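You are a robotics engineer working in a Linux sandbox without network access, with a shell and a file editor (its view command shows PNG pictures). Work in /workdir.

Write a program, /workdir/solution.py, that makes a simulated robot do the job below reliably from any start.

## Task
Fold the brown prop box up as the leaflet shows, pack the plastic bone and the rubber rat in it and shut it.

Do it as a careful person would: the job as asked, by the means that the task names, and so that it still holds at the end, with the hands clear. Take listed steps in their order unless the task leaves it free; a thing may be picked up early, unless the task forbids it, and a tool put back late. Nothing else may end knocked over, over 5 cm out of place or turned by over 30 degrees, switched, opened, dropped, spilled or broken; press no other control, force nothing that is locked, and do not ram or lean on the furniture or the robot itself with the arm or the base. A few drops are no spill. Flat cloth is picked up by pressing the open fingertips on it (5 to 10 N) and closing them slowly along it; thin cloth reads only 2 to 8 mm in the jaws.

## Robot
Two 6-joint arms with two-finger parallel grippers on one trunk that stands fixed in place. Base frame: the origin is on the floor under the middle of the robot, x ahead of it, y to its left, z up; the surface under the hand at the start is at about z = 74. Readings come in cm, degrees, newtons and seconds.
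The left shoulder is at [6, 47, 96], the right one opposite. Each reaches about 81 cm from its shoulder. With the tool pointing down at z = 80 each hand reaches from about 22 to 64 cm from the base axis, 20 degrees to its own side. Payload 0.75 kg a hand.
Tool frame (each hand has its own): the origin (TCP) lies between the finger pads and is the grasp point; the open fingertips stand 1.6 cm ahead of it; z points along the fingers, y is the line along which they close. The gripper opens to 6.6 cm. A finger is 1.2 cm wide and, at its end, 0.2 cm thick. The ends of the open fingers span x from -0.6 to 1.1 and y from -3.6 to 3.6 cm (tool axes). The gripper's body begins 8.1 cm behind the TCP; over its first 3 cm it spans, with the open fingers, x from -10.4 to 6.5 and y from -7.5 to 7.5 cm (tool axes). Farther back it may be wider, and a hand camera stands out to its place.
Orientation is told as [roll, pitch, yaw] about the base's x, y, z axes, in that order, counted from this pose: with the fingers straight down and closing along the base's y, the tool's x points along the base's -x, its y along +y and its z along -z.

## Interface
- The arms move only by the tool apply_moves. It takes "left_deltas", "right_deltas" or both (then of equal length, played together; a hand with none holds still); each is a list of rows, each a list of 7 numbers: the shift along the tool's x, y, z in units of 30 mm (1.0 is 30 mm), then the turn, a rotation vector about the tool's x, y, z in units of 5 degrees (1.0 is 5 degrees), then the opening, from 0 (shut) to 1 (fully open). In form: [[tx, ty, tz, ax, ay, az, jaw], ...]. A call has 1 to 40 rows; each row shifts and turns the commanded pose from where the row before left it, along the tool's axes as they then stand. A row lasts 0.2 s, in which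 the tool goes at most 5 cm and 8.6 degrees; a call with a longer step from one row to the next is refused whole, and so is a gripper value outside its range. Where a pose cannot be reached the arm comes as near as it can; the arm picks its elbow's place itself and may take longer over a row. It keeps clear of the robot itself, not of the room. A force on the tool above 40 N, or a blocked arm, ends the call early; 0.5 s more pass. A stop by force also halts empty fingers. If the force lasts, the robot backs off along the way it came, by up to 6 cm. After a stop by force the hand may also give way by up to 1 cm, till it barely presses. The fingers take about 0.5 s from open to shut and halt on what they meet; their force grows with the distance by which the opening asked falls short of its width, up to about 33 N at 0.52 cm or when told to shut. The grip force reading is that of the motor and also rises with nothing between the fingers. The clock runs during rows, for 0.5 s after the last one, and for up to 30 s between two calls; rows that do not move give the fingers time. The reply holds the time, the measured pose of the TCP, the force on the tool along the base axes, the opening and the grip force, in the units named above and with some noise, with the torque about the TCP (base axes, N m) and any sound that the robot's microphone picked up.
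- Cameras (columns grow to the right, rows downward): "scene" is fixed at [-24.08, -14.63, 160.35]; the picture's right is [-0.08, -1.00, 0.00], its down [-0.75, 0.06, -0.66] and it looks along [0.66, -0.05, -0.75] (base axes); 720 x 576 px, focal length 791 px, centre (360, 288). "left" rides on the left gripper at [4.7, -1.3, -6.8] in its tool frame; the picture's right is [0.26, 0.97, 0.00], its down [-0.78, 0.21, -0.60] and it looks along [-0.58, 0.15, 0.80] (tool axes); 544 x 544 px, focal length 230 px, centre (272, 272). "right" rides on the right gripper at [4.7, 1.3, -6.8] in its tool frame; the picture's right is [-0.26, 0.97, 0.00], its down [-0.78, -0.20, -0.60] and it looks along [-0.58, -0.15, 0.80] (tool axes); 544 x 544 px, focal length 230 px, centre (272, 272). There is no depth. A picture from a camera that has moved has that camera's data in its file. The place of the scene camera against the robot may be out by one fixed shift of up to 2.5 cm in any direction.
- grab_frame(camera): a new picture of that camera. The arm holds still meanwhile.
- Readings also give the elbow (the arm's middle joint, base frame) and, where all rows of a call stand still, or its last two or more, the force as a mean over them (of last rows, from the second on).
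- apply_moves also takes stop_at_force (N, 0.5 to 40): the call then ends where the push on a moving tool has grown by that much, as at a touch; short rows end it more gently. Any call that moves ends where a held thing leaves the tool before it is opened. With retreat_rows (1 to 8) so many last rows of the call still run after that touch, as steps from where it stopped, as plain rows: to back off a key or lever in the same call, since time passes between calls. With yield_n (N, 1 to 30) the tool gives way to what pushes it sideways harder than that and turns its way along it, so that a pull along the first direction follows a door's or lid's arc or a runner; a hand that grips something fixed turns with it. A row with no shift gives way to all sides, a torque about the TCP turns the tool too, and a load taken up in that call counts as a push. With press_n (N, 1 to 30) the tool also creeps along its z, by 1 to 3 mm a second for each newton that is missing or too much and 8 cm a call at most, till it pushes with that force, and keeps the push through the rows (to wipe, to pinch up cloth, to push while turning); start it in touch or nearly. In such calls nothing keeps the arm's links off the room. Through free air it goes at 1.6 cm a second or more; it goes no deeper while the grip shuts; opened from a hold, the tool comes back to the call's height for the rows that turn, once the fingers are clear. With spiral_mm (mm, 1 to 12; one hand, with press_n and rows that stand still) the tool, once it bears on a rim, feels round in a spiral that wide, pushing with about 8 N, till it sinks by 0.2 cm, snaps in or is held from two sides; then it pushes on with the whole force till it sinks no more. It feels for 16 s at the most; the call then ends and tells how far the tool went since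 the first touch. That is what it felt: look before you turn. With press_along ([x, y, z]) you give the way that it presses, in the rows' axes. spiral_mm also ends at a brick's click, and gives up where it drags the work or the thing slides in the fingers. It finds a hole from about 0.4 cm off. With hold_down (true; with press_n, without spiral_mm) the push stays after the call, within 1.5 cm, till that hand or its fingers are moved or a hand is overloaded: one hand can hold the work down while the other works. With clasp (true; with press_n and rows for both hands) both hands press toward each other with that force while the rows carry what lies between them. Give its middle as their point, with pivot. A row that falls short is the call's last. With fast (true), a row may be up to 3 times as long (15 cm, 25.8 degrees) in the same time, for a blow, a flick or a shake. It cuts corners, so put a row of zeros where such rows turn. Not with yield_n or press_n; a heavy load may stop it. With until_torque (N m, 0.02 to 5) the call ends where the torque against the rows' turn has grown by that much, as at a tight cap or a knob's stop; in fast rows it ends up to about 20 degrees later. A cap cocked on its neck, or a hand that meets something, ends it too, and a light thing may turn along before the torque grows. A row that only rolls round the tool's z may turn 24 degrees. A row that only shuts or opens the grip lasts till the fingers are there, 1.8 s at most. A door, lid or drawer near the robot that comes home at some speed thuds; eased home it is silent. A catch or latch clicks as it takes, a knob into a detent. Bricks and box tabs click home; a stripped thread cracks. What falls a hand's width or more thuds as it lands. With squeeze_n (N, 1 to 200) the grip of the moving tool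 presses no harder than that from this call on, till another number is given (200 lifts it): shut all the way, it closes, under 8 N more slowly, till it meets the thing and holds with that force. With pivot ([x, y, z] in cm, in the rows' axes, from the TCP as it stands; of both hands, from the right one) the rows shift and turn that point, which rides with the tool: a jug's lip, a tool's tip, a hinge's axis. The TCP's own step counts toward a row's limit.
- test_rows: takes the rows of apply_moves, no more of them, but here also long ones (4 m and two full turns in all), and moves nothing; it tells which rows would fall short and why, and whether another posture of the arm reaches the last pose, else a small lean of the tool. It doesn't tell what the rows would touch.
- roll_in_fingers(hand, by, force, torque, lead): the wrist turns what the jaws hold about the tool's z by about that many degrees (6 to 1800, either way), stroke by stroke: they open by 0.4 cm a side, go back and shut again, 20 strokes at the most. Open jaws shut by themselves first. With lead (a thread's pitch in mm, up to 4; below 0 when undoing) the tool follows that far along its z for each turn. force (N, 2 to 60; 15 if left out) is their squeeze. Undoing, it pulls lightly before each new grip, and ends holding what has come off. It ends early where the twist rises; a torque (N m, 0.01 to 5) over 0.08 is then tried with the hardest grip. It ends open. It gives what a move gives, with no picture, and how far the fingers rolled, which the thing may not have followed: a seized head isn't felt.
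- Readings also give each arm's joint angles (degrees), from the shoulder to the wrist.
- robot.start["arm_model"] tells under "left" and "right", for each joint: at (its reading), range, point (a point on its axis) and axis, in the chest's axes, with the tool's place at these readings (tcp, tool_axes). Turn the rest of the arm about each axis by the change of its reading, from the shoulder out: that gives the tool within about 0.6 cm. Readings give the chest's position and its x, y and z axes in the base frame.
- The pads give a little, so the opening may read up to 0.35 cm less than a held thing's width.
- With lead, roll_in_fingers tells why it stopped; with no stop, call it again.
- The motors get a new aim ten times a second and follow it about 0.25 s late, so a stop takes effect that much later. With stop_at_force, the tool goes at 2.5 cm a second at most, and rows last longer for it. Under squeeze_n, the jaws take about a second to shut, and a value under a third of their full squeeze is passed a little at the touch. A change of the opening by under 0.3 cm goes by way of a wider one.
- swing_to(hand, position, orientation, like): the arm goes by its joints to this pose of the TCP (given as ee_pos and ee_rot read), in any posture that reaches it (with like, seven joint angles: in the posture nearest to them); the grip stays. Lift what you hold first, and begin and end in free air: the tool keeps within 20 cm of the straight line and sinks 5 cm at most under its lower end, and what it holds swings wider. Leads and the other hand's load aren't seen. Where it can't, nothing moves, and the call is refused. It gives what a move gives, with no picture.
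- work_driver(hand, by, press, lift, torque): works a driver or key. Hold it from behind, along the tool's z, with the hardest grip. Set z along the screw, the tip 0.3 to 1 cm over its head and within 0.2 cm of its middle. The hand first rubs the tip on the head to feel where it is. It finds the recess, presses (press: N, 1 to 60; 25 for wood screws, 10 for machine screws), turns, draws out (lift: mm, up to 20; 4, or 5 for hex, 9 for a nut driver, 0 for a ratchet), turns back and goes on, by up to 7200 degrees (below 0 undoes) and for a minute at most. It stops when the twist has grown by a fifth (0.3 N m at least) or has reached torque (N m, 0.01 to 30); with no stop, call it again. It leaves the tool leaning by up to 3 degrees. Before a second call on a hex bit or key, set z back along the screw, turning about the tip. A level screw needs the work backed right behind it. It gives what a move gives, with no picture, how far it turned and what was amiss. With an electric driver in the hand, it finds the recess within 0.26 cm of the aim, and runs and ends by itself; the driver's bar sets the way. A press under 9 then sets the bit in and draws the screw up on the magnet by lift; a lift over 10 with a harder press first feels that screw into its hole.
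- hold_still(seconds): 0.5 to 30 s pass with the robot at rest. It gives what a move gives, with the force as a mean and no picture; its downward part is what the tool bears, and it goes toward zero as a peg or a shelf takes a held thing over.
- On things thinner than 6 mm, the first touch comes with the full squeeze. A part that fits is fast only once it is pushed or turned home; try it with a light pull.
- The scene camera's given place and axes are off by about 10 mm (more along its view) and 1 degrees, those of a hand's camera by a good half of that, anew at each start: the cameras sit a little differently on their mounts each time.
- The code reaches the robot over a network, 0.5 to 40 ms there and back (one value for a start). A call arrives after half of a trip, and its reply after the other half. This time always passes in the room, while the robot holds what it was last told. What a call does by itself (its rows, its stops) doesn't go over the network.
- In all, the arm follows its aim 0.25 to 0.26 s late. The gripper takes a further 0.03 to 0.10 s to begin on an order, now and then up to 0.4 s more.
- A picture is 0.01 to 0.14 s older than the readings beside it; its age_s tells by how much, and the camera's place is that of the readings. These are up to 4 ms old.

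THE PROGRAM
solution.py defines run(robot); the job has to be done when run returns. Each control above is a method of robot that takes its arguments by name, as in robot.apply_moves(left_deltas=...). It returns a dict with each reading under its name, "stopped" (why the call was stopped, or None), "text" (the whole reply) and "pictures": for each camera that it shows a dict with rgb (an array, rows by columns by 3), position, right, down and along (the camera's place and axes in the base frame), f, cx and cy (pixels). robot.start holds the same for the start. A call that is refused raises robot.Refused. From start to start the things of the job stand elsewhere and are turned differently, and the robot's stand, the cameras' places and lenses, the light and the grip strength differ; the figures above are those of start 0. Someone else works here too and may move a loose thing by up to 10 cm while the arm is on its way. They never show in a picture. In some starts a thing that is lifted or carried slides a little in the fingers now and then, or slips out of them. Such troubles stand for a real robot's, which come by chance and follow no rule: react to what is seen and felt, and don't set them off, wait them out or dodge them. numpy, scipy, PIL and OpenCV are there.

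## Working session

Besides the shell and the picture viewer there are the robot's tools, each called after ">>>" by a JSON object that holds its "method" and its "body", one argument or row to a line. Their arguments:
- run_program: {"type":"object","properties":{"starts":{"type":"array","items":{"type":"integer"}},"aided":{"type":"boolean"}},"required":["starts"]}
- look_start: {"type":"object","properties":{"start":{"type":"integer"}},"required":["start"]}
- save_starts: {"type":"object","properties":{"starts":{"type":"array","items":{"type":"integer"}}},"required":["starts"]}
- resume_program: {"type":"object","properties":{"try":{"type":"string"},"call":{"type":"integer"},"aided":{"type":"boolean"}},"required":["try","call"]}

Start 0 reads:
clock: 0.0
left_ee_pos: [35.14, 4.21, 96.74]
left_ee_rot: [0.7, 0.4, -0.1]
left_force: [-0.5, 0.4, -0.2]
left_torque: [-0.02, 0.03, -0.01]
left_grip_width: 6.59
left_grip_force: 0.0
left_joint angles: [55.7, 34.9, 0.0, 55.9, 0.0, 90.0, 55.6]
left_elbow: [18.41, 28.8, 117.21]
right_ee_pos: [38.71, -37.74, 103.93]
right_ee_rot: [-0.2, 0.4, 0.0]
right_force: [0.9, 0.2, -0.4]
right_torque: [-0.02, 0.0, -0.01]
right_grip_width: 6.59
right_grip_force: 0.0
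right_joint angles: [15.9, -3.2, 0.0, 97.8, -0.1, 85.9, 15.8]
right_elbow: [10.1, -45.81, 126.29]
chest position: [0.01, 0.0, 96.01]
chest axes: [[1.0, 0.0, 0.0], [0.0, 1.0, 0.0], [0.0, 0.0, 1.0]]
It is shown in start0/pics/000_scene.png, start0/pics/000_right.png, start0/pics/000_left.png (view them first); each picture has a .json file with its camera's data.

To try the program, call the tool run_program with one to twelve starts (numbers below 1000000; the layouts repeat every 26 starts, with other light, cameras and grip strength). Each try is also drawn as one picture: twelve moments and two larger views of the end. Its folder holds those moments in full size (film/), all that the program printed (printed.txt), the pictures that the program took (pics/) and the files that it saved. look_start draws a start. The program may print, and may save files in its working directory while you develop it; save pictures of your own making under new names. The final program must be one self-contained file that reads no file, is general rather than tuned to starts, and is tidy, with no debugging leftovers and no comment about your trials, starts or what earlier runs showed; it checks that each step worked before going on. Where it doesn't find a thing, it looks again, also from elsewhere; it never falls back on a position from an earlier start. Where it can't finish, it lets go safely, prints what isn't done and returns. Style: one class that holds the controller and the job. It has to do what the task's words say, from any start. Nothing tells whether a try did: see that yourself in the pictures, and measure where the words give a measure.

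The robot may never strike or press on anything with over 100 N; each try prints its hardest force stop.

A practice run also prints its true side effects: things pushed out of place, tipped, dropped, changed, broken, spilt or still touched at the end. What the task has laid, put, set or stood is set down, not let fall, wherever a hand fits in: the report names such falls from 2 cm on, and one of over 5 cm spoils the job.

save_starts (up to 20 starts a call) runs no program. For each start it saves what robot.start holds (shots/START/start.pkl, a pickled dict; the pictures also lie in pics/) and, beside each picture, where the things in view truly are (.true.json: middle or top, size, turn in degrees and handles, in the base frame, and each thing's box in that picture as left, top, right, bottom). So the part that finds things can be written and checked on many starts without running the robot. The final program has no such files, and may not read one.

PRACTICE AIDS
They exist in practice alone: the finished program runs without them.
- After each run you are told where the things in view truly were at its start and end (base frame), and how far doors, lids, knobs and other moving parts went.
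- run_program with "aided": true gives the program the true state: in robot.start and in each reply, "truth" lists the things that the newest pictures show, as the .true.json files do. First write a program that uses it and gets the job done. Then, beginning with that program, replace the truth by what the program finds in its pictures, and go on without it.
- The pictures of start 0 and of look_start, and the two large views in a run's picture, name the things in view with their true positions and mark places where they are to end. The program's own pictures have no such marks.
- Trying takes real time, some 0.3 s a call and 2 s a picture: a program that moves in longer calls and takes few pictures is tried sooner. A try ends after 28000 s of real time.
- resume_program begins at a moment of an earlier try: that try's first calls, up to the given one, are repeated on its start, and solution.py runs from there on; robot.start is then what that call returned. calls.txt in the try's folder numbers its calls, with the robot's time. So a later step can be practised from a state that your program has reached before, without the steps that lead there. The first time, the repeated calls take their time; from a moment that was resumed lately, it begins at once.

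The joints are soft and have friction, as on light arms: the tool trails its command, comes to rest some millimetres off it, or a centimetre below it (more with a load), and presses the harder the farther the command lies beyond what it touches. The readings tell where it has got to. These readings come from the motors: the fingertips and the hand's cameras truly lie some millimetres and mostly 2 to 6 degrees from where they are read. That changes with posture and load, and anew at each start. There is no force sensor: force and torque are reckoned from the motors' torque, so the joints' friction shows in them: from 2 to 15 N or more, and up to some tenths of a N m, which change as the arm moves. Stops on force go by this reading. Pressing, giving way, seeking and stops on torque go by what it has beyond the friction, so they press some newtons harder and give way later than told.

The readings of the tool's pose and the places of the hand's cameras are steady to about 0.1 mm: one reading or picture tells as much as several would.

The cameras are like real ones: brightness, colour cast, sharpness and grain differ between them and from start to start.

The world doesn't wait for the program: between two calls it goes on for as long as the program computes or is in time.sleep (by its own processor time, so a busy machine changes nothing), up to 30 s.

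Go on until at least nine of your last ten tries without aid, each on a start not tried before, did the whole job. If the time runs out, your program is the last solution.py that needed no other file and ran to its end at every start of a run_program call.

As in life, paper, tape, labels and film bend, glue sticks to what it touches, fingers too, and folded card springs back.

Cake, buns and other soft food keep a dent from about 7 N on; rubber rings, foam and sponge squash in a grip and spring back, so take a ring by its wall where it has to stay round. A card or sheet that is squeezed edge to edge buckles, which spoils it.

```bash
cd /workdir; ls -laR . | head -50; cat start0/pics/*.json; nproc; free -g
```

```text
.:
total 16
drwxr-xr-x  4 agent agent 4096 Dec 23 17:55 .
drwxr-xr-x 22 root  root  4096 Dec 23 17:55 ..
drwxr-xr-x  2 agent agent 4096 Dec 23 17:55 pics
drwxr-xr-x  3 agent agent 4096 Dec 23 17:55 start0

./pics:
total 8
drwxr-xr-x 2 agent agent 4096 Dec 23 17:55 .
drwxr-xr-x 4 agent agent 4096 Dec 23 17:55 ..

./start0:
total 12
drwxr-xr-x 3 agent agent 4096 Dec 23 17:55 .
drwxr-xr-x 4 agent agent 4096 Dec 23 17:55 ..
drwxr-xr-x 2 agent agent 4096 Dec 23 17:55 pics

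./start0/pics:
total 1416
drwxr-xr-x 2 agent agent   4096 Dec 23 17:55 .
drwxr-xr-x 3 agent agent   4096 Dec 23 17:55 ..
-rw-r--r-- 1 agent agent    192 Jan  1  1970 000_left.json
-rw-r--r-- 1 agent agent 440682 Jan  1  1970 000_left.png
-rw-r--r-- 1 agent agent    196 Jan  1  1970 000_right.json
-rw-r--r-- 1 agent agent 424083 Jan  1  1970 000_right.png
-rw-r--r-- 1 agent agent    199 Jan  1  1970 000_scene.json
-rw-r--r-- 1 agent agent 559668 Jan  1  1970 000_scene.png
{"position": [30.39, 2.93, 103.54], "right": [-0.2547, 0.9669, 0.0148], "down": [0.7807, 0.1965, 0.5932], "along": [0.5706, 0.1626, -0.805], "f": 230.1, "cx": 272.0, "cy": 272.0, "age_s": 0.1}{"position": [33.99, -36.51, 110.7], "right": [0.2557, 0.9667, -0.0054], "down": [0.7802, -0.203, 0.5916], "along": [0.5709, -0.1556, -0.8061], "f": 230.1, "cx": 272.0, "cy": 272.0, "age_s": 0.09}{"position": [-24.08, -14.63, 160.35], "right": [-0.0787, -0.9969, 0.0], "down": [-0.7455, 0.0589, -0.6639], "along": [0.6619, -0.0523, -0.7478], "f": 791.3, "cx": 360.0, "cy": 288.0, "age_s": 0.093}2
               total        used        free      shared  buff/cache   available
Mem:               3           0           3           0           0           3
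Swap:              0           0           0
```

View /workdir/start0/pics/000_scene.png

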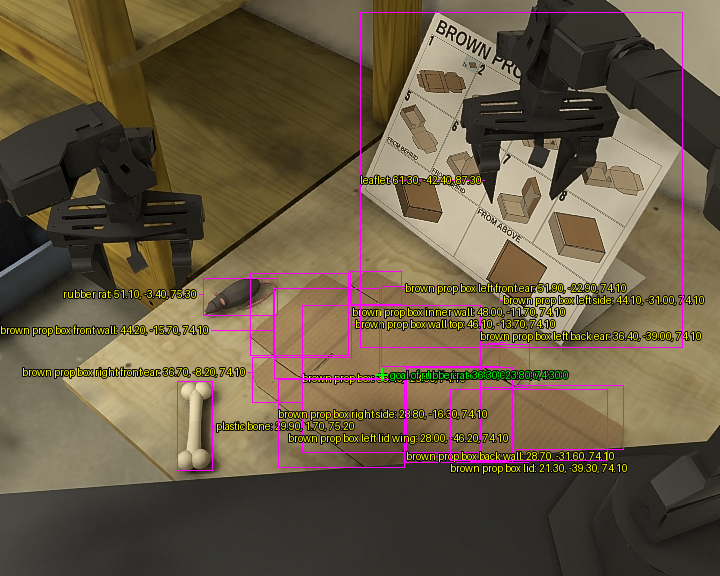

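View /workdir/start0/pics/000_right.png

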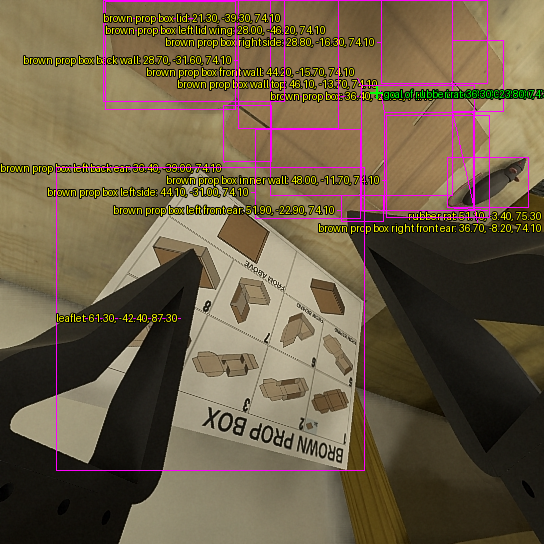

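View /workdir/start0/pics/000_left.png

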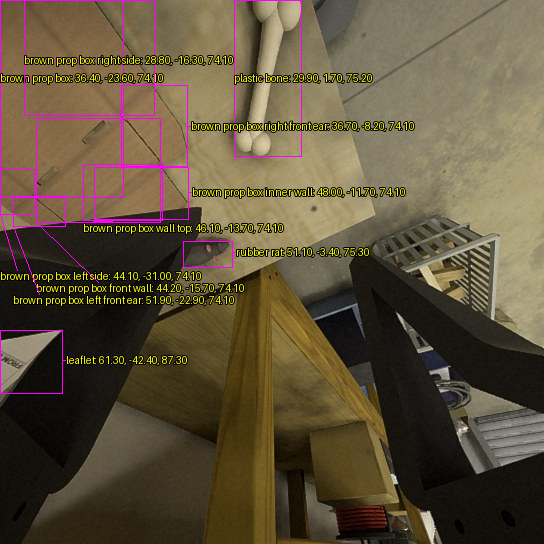

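>>> {"method": "save_starts", "body": {
  "starts": [0,1,2,3,4,5,6,7,8,9,10,11,12]
}}

```text
shots/0: start.pkl, pics/000_scene.true.json, pics/000_right.true.json, pics/000_left.true.json
shots/1: start.pkl, pics/000_scene.true.json, pics/000_right.true.json, pics/000_left.true.json
shots/2: start.pkl, pics/000_scene.true.json, pics/000_right.true.json, pics/000_left.true.json
shots/3: start.pkl, pics/000_scene.true.json, pics/000_right.true.json, pics/000_left.true.json
shots/4: start.pkl, pics/000_scene.true.json, pics/000_right.true.json, pics/000_left.true.json
shots/5: start.pkl, pics/000_scene.true.json, pics/000_right.true.json, pics/000_left.true.json
shots/6: start.pkl, pics/000_scene.true.json, pics/000_right.true.json, pics/000_left.true.json
shots/7: start.pkl, pics/000_scene.true.json, pics/000_right.true.json, pics/000_left.true.json
shots/8: start.pkl, pics/000_scene.true.json, pics/000_right.true.json, pics/000_left.true.json
shots/9: start.pkl, pics/000_scene.true.json, pics/000_right.true.json, pics/000_left.true.json
shots/10: start.pkl, pics/000_scene.true.json, pics/000_right.true.json, pics/000_left.true.json
shots/11: start.pkl, pics/000_scene.true.json, pics/000_right.true.json, pics/000_left.true.json
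shots/12: start.pkl, pics/000_scene.true.json, pics/000_right.true.json, pics/000_left.true.json
```

>>> {"method": "save_starts", "body": {
  "starts": [13,14,15,16,17,18,19,20,21,22,23,24,25]
}}

```text
shots/13: start.pkl, pics/000_scene.true.json, pics/000_right.true.json, pics/000_left.true.json
shots/14: start.pkl, pics/000_scene.true.json, pics/000_right.true.json, pics/000_left.true.json
shots/15: start.pkl, pics/000_scene.true.json, pics/000_right.true.json, pics/000_left.true.json
shots/16: start.pkl, pics/000_scene.true.json, pics/000_right.true.json, pics/000_left.true.json
shots/17: start.pkl, pics/000_scene.true.json, pics/000_right.true.json, pics/000_left.true.json
shots/18: start.pkl, pics/000_scene.true.json, pics/000_right.true.json, pics/000_left.true.json
shots/19: start.pkl, pics/000_scene.true.json, pics/000_right.true.json, pics/000_left.true.json
shots/20: start.pkl, pics/000_scene.true.json, pics/000_right.true.json, pics/000_left.true.json
shots/21: start.pkl, pics/000_scene.true.json, pics/000_right.true.json, pics/000_left.true.json
shots/22: start.pkl, pics/000_scene.true.json, pics/000_right.true.json, pics/000_left.true.json
shots/23: start.pkl, pics/000_scene.true.json, pics/000_right.true.json, pics/000_left.true.json
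shots/24: start.pkl, pics/000_scene.true.json, pics/000_right.true.json, pics/000_left.true.json
shots/25: start.pkl, pics/000_scene.true.json, pics/000_right.true.json, pics/000_left.true.json
```

```bash
cd /workdir; ls -la shots/0 shots/0/pics; cat shots/0/pics/000_scene.true.json; python3 -c "
import pickle
d=pickle.load(open('shots/0/start.pkl','rb'))
for k,v in d.items():
    if k!='pictures': print(k,':',v)
for k,v in d['pictures'].items():
    print(k,{a:(b if a!='rgb' else b.shape) for a,b in v.items()})
"; python3 -V; pip list 2>/dev/null
```

```text
shots/0:
total 2968
drwxr-xr-x  3 agent agent    4096 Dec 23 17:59 .
drwxr-xr-x 28 agent agent    4096 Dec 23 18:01 ..
drwxr-xr-x  2 agent agent    4096 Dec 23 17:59 pics
-rw-r--r--  1 agent agent 3024352 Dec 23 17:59 start.pkl

shots/0/pics:
total 1408
drwxr-xr-x 2 agent agent   4096 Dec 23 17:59 .
drwxr-xr-x 3 agent agent   4096 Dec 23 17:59 ..
-rw-r--r-- 1 agent agent    192 Jan  1  1970 000_left.json
-rw-r--r-- 1 agent agent 443719 Jan  1  1970 000_left.png
-rw-r--r-- 1 agent agent   3154 Jan  1  1970 000_left.true.json
-rw-r--r-- 1 agent agent    196 Jan  1  1970 000_right.json
-rw-r--r-- 1 agent agent 412433 Jan  1  1970 000_right.png
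-rw-r--r-- 1 agent agent   3248 Jan  1  1970 000_right.true.json
-rw-r--r-- 1 agent agent    199 Jan  1  1970 000_scene.json
-rw-r--r-- 1 agent agent 548713 Jan  1  1970 000_scene.png
-rw-r--r-- 1 agent agent   3290 Jan  1  1970 000_scene.true.json
{"time_s": 0.0, "things": [{"name": "brown prop box", "centre": [36.4, -23.6, 74.1], "size": [16.3, 17.3, 0.3], "yaw": 136.0, "tilt": 0, "foot_top_z": [74.0, 74.3], "box": [302, 305, 480, 452]}, {"name": "plastic bone", "centre": [29.9, 1.7, 75.2], "size": [12.4, 4.0, 2.4], "yaw": 1.0, "tilt": 0, "foot_top_z": [74.0, 76.4], "box": [177, 381, 212, 470]}, {"name": "brown prop box inside", "top": [36.3, -23.8, 74.3], "size": [13.6, 13.6], "yaw": 136.0}, {"name": "rubber rat", "centre": [51.1, -3.4, 75.3], "size": [11.1, 4.6, 2.7], "yaw": 125.0, "tilt": 0, "foot_top_z": [73.9, 76.6], "box": [203, 278, 277, 315]}, {"name": "brown prop box right front ear", "centre": [36.7, -8.2, 74.1], "handles": [[38.5, -6.9, 74.1]], "moves": "turns", "axis": [0.72, -0.7, 0.0], "pivot": [34.6, -10.2, 74.1], "now": -0.0, "shut_open": [90.0, 0.0], "box": [252, 357, 302, 402]}, {"name": "brown prop box left back ear", "centre": [36.4, -39.0, 74.1], "handles": [[34.2, -39.8, 74.1]], "moves": "turns", "axis": [-0.72, 0.7, 0.0], "pivot": [38.3, -37.1, 74.1], "now": 0.0, "shut_open": [90.0, 0.0], "box": [480, 344, 529, 387]}, {"name": "brown prop box inner wall", "centre": [48.0, -11.7, 74.1], "handles": [[49.2, -10.5, 74.1]], "moves": "turns", "axis": [0.72, -0.7, 0.0], "pivot": [46.4, -13.4, 74.1], "now": 0.0, "shut_open": [90.0, 0.0], "box": [250, 273, 348, 355]}, {"name": "brown prop box wall top", "centre": [46.1, -13.7, 74.1], "moves": "turns", "axis": [0.72, -0.7, 0.0], "pivot": [45.9, -13.9, 74.1], "now": -0.0, "shut_open": [90.0, 0.0], "box": [273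, 288, 351, 357]}, {"name": "brown prop box left side", "centre": [44.1, -31.0, 74.1], "moves": "turns", "axis": [-0.7, -0.72, 0.0], "pivot": [42.3, -29.3, 74.1], "now": 0.0, "shut_open": [90.0, 0.0], "box": [381, 286, 499, 366]}, {"name": "brown prop box right side", "centre": [28.8, -16.3, 74.1], "moves": "turns", "axis": [0.7, 0.72, 0.0], "pivot": [30.6, -18.0, 74.1], "now": 0.0, "shut_open": [90.0, 0.0], "box": [278, 379, 404, 467]}, {"name": "brown prop box front wall", "centre": [44.2, -15.7, 74.1], "moves": "turns", "axis": [0.72, -0.7, 0.0], "pivot": [42.5, -17.4, 74.1], "now": -0.0, "shut_open": [90.0, 0.0], "box": [274, 288, 379, 378]}, {"name": "leaflet", "centre": [61.3, -42.4, 87.3], "size": [42.0, 19.3, 26.5], "yaw": -144.0, "tilt": 0, "foot_top_z": [74.0, 100.5], "box": [360, 12, 682, 347]}, {"name": "brown prop box back wall", "centre": [28.7, -31.6, 74.1], "moves": "turns", "axis": [-0.72, 0.7, 0.0], "pivot": [30.4, -29.9, 74.1], "now": -0.0, "shut_open": [90.0, 0.0], "box": [406, 367, 512, 462]}, {"name": "brown prop box left lid wing", "centre": [28.0, -46.2, 74.1], "handles": [[28.2, -47.9, 74.1]], "moves": "turns", "axis": [-0.7, -0.72, 0.0], "pivot": [26.9, -44.6, 74.1], "now": 0.0, "shut_open": [90.0, 0.0], "box": [515, 385, 623, 449]}, {"name": "brown prop box lid", "centre": [21.3, -39.3, 74.1], "moves": "turns", "axis": [-0.72, 0.7, 0.0], "pivot": [27.0, -33.4, 74.1], "now": 0.0, "shut_open": [90.0, 0.0], "box": [450, 389, 607, 460]}, {"name": "brown prop box left front ear", "centre": [51.9, -22.9, 74.1], "handles": [[52.8, -20.6, 74.1]], "moves": "turns", "axis": [0.72, -0.7, 0.0], "pivot": [49.9, -25.1, 74.1], "now": -0.0, "shut_open": [90.0, 0.0], "box": [350, 271, 401, 304]}]}stopped : None
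text : clock: 0.0
left_ee_pos: [35.14, 4.21, 96.74]
left_ee_rot: [0.7, 0.4, -0.1]
left_force: [-0.5, 0.4, -0.2]
left_torque: [-0.02, 0.03, -0.01]
left_grip_width: 6.59
left_grip_force: 0.0
left_joint angles: [55.7, 34.9, 0.0, 55.9, 0.0, 90.0, 55.6]
left_elbow: [18.41, 28.8, 117.21]
right_ee_pos: [38.71, -37.74, 103.93]
right_ee_rot: [-0.2, 0.4, 0.0]
right_force: [0.9, 0.2, -0.4]
right_torque: [-0.02, 0.0, -0.01]
right_grip_width: 6.59
right_grip_force: 0.0
right_joint angles: [15.9, -3.2, 0.0, 97.8, -0.1, 85.9, 15.8]
right_elbow: [10.1, -45.81, 126.29]
chest position: [0.01, 0.0, 96.01]
chest axes: [[1.0, 0.0, 0.0], [0.0, 1.0, 0.0], [0.0, 0.0, 1.0]]
clock : 0.0
left_ee_pos : [35.14, 4.21, 96.74]
left_ee_rot : [0.7, 0.4, -0.1]
left_force : [-0.5, 0.4, -0.2]
left_torque : [-0.02, 0.03, -0.01]
left_grip_width : 6.59
left_grip_force : 0.0
left_joint angles : [55.7, 34.9, 0.0, 55.9, 0.0, 90.0, 55.6]
left_elbow : [18.41, 28.8, 117.21]
right_ee_pos : [38.71, -37.74, 103.93]
right_ee_rot : [-0.2, 0.4, 0.0]
right_force : [0.9, 0.2, -0.4]
right_torque : [-0.02, 0.0, -0.01]
right_grip_width : 6.59
right_grip_force : 0.0
right_joint angles : [15.9, -3.2, 0.0, 97.8, -0.1, 85.9, 15.8]
right_elbow : [10.1, -45.81, 126.29]
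chest position : [0.01, 0.0, 96.01]
chest axes : [[1.0, 0.0, 0.0], [0.0, 1.0, 0.0], [0.0, 0.0, 1.0]]
arm_model : {'left': {'at': [55.74, 34.94, 0.0, 55.95, -0.02, 90.01, 55.62], 'range': [[-175.0, 175.0], [-104.0, 70.0], [0.0, 0.0], [2.0, 178.0], [-175.0, 175.0], [-105.0, 126.0], [-175.0, 175.0]], 'point': [[6.0, 47.0, -4.8], [6.0, 47.0, 0.0], [6.0, 47.0, 0.0], [18.42, 28.77, 21.18], [29.68, 12.24, 20.87], [35.31, 3.97, 20.72], [35.22, 4.11, 10.25]], 'axis': [[0.0, 0.0, -1.0], [0.8265, 0.563, 0.0], [0.0, 0.0, 0.0], [0.8265, 0.563, 0.0], [-0.5629, 0.8264, 0.0154], [0.8265, 0.563, 0.0003], [0.0085, -0.013, 0.9999]], 'slides': [False, False, False, False, False, False, False], 'tcp': [35.14, 4.23, 0.75], 'tool_axes': [[-1.0, 0.0013, 0.0078], [0.0014, 0.9999, 0.013], [-0.0078, 0.013, -0.9999]]}, 'right': {'at': [15.86, -3.24, 0.0, 97.83, -0.09, 85.92, 15.81], 'range': [[-175.0, 175.0], [-104.0, 70.0], [0.0, 0.0], [2.0, 178.0], [-175.0, 175.0], [-105.0, 126.0], [-175.0, 175.0]], 'point': [[6.0, -47.0, -4.81], [6.0, -47.0, 0.0], [6.0, -47.0, 0.0], [10.09, -45.84, 30.29], [29.26, -40.39, 28.69], [38.85, -37.67, 27.89], [38.77, -37.71, 17.42]], 'axis': [[0.0, 0.0, 1.0], [-0.2733, 0.9619, 0.0], [0.0, 0.0, 0.0], [-0.2733, 0.9619, 0.0], [0.9588, 0.2724, -0.08], [-0.2734, 0.9619, -0.0016], [-0.0081, -0.0039, -1.0]], 'slides': [False, False, False, False, False, False, False], 'tcp': [38.7, -37.74, 7.92], 'tool_axes': [[-1.0, -0.0002, 0.0073], [-0.0003, 1.0, -0.0039], [-0.0073, -0.0039, -1.0]]}}
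scene {'position': array([-24.08, -14.63, 160.35]), 'right': array([-0.0787, -0.9969,  0.    ]), 'down': array([-0.7455,  0.0589, -0.6639]), 'along': array([ 0.6619, -0.0523, -0.7478]), 'f': 791.3, 'cx': 360.0, 'cy': 288.0, 'age_s': 0.093, 'rgb': (576, 720, 3)}
right {'position': array([ 33.99, -36.51, 110.7 ]), 'right': array([ 0.2557,  0.9667, -0.0054]), 'down': array([ 0.7802, -0.203 ,  0.5916]), 'along': array([ 0.5709, -0.1556, -0.8061]), 'f': 230.1, 'cx': 272.0, 'cy': 272.0, 'age_s': 0.09, 'rgb': (544, 544, 3)}
left {'position': array([ 30.39,   2.93, 103.54]), 'right': array([-0.2547,  0.9669,  0.0148]), 'down': array([0.7807, 0.1965, 0.5932]), 'along': array([ 0.5706,  0.1626, -0.805 ]), 'f': 230.1, 'cx': 272.0, 'cy': 272.0, 'age_s': 0.1, 'rgb': (544, 544, 3)}
Python 3.13.15
```

```bash
cd /workdir; mkdir -p v; python3 -c "
from PIL import Image
import numpy as np
ims=[Image.open(f'shots/{i}/pics/000_scene.png').convert('RGB') for i in range(26)]
for k in range(3):
    W=Image.new('RGB',(720*3,576*3))
    for j in range(9):
        if k*9+j<26: W.paste(ims[k*9+j],((j%3)*720,(j//3)*576))
    W.save(f'v/m{k}.png')
im=Image.open('shots/0/pics/000_scene.png').resize((1440,1152),Image.LANCZOS).save('v/s0.png')
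"
python3 -c "
import json
for i in range(26):
    T={}
    for c in ['scene','left','right']:
        for t in json.load(open(f'/workdir/shots/{i}/pics/000_{c}.true.json'))['things']: T[t['name']]=t
    s=''
    for n in ['brown prop box','plastic bone','rubber rat','leaflet']:
        if n in T: t=T[n]; s+=f\"{n[-4:]} {t['centre']} {t['size']} {t['yaw']} | \"
    print(i,s,[n for n in T if not n.startswith('brown') and n not in ['plastic bone','rubber rat','leaflet']])
"; python3 -c "import mujoco" ; python3 -c "import cv2,scipy,numpy;print(cv2.__version__,scipy.__version__,numpy.__version__)"; python3 -c "import matplotlib"; which gcc g++ cc
```

```text
0  box [36.4, -23.6, 74.1] [16.3, 17.3, 0.3] 136.0 | bone [29.9, 1.7, 75.2] [12.4, 4.0, 2.4] 1.0 |  rat [51.1, -3.4, 75.3] [11.1, 4.6, 2.7] 125.0 | flet [61.3, -42.4, 87.3] [42.0, 19.3, 26.5] -144.0 |  []
1  box [38.3, -3.8, 74.1] [16.3, 17.3, 0.3] 178.0 | bone [53.4, 24.5, 75.2] [12.4, 4.0, 2.4] -149.0 |  rat [65.6, 14.7, 75.3] [11.1, 4.6, 2.7] 86.0 |  []
2  box [48.1, -6.6, 74.1] [16.3, 17.3, 0.3] 177.0 | bone [30.3, 10.6, 75.2] [12.4, 4.0, 2.4] -90.0 |  rat [62.1, 10.2, 75.3] [11.1, 4.6, 2.7] -44.0 |  []
3  box [39.6, -5.0, 74.1] [16.3, 17.3, 0.3] -152.0 | bone [38.1, 21.3, 75.2] [12.4, 4.0, 2.4] -166.0 |  rat [64.3, 22.2, 75.3] [11.1, 4.6, 2.7] 94.0 |  []
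4  box [50.7, -17.1, 74.1] [16.3, 17.3, 0.3] -172.0 | bone [38.7, 10.1, 75.2] [12.4, 4.0, 2.4] -147.0 |  rat [54.7, 8.7, 75.3] [11.1, 4.6, 2.7] 175.0 |  []
5  box [38.4, -9.1, 74.1] [16.3, 17.3, 0.3] 166.0 | bone [41.1, 16.5, 75.2] [12.4, 4.0, 2.4] 2.0 |  rat [59.1, 7.3, 75.3] [11.1, 4.6, 2.7] 78.0 |  []
6  box [46.8, -8.8, 74.1] [16.3, 17.3, 0.3] -173.0 | bone [30.3, 12.5, 75.2] [12.4, 4.0, 2.4] -115.0 |  rat [59.5, 12.9, 75.3] [11.1, 4.6, 2.7] 117.0 |  []
7  box [49.1, -19.3, 74.1] [16.3, 17.3, 0.3] 168.0 | bone [43.5, 10.1, 75.2] [12.4, 4.0, 2.4] 59.0 |  rat [57.7, 8.7, 75.3] [11.1, 4.6, 2.7] 136.0 |  []
8  box [37.9, -22.0, 74.1] [16.3, 17.3, 0.3] 165.0 | bone [37.6, 9.8, 75.2] [12.4, 4.0, 2.4] -63.0 |  rat [52.9, 9.7, 75.3] [11.1, 4.6, 2.7] -1.0 |  []
9  box [44.4, -9.3, 74.1] [16.3, 17.3, 0.3] -150.0 | bone [42.6, 21.9, 75.2] [12.4, 4.0, 2.4] -133.0 |  rat [55.4, 20.6, 75.3] [11.1, 4.6, 2.7] -78.0 |  []
10  box [49.2, -22.3, 74.1] [16.3, 17.3, 0.3] 155.0 | bone [37.7, 6.2, 75.2] [12.4, 4.0, 2.4] 26.0 |  rat [52.8, 6.9, 75.3] [11.1, 4.6, 2.7] -127.0 |  []
11  box [36.3, -2.7, 74.1] [16.3, 17.3, 0.3] 178.0 | bone [42.9, 26.3, 75.2] [12.4, 4.0, 2.4] 34.0 |  rat [66.2, 15.7, 75.3] [11.1, 4.6, 2.7] 39.0 |  []
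12  box [46.2, 4.3, 74.1] [16.3, 17.3, 0.3] 144.0 | bone [33.8, 26.1, 75.2] [12.4, 4.0, 2.4] -17.0 |  rat [53.6, 26.6, 75.3] [11.1, 4.6, 2.7] 10.0 |  []
13  box [39.9, -13.9, 74.1] [16.3, 17.3, 0.3] -157.0 | bone [30.4, 12.8, 75.2] [12.4, 4.0, 2.4] -125.0 |  rat [55.3, 12.1, 75.3] [11.1, 4.6, 2.7] 160.0 |  []
14  box [35.6, -13.0, 74.1] [16.3, 17.3, 0.3] 145.0 | bone [27.5, 12.4, 75.2] [12.4, 4.0, 2.4] -134.0 |  rat [53.4, 9.4, 75.3] [11.1, 4.6, 2.7] 68.0 |  []
15  box [40.5, -20.6, 74.1] [16.3, 17.3, 0.3] 171.0 | bone [35.2, 7.5, 75.2] [12.4, 4.0, 2.4] -18.0 |  rat [54.8, 8.9, 75.3] [11.1, 4.6, 2.7] -136.0 |  []
16  box [39.0, -0.9, 74.1] [16.3, 17.3, 0.3] -176.0 | bone [54.9, 22.8, 75.2] [12.4, 4.0, 2.4] 74.0 |  rat [67.6, 25.3, 75.3] [11.1, 4.6, 2.7] 7.0 |  []
17  box [32.9, -10.3, 74.1] [16.3, 17.3, 0.3] 163.0 | bone [26.0, 15.3, 75.2] [12.4, 4.0, 2.4] -86.0 |  rat [51.1, 8.6, 75.3] [11.1, 4.6, 2.7] 38.0 |  []
18  box [46.3, -13.0, 74.1] [16.3, 17.3, 0.3] 163.0 | bone [33.0, 17.4, 75.2] [12.4, 4.0, 2.4] 136.0 |  rat [54.1, 19.9, 75.3] [11.1, 4.6, 2.7] -12.0 |  []
19  box [34.8, -13.6, 74.1] [16.3, 17.3, 0.3] 176.0 | bone [31.1, 11.6, 75.2] [12.4, 4.0, 2.4] 1.0 |  rat [55.8, 4.8, 75.3] [11.1, 4.6, 2.7] -154.0 |  []
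20  box [31.7, -6.1, 74.1] [16.3, 17.3, 0.3] -163.0 | bone [56.8, 11.1, 75.2] [12.4, 4.0, 2.4] 16.0 |  rat [52.3, 21.8, 75.3] [11.1, 4.6, 2.7] 20.0 |  []
21  box [45.7, -9.1, 74.1] [16.3, 17.3, 0.3] 172.0 | bone [41.8, 19.8, 75.2] [12.4, 4.0, 2.4] -161.0 |  rat [60.6, 15.4, 75.3] [11.1, 4.6, 2.7] 10.0 |  []
22  box [36.4, -10.3, 74.1] [16.3, 17.3, 0.3] 166.0 | bone [29.1, 18.3, 75.2] [12.4, 4.0, 2.4] -31.0 |  rat [47.4, 17.1, 75.3] [11.1, 4.6, 2.7] 17.0 |  []
23  box [48.2, -10.2, 74.1] [16.3, 17.3, 0.3] 178.0 | bone [47.1, 19.0, 75.2] [12.4, 4.0, 2.4] -141.0 |  rat [69.1, 20.7, 75.3] [11.1, 4.6, 2.7] 20.0 |  []
24  box [33.5, -13.2, 74.1] [16.3, 17.3, 0.3] 142.0 | bone [38.3, 9.8, 75.2] [12.4, 4.0, 2.4] 43.0 |  rat [54.1, -20.9, 75.3] [11.1, 4.6, 2.7] 28.0 | flet [54.6, -46.2, 87.3] [42.0, 19.3, 26.5] -134.0 |  []
25  box [44.2, -6.5, 74.1] [16.3, 17.3, 0.3] 179.0 | bone [34.6, 13.5, 75.2] [12.4, 4.0, 2.4] -138.0 |  rat [63.7, 10.3, 75.3] [11.1, 4.6, 2.7] -69.0 |  []
4.12.0 1.16.1 2.3.5Traceback (most recent call last):
  File "<string>", line 1, in <module>
    import matplotlib
ModuleNotFoundError: No module named 'matplotlib'
which: no gcc in (/usr/local/sbin:/usr/local/bin:/usr/sbin:/usr/bin:/sbin:/bin)
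which: no g++ in (/usr/local/sbin:/usr/local/bin:/usr/sbin:/usr/bin:/sbin:/bin)
which: no cc in (/usr/local/sbin:/usr/local/bin:/usr/sbin:/usr/bin:/sbin:/bin)
```

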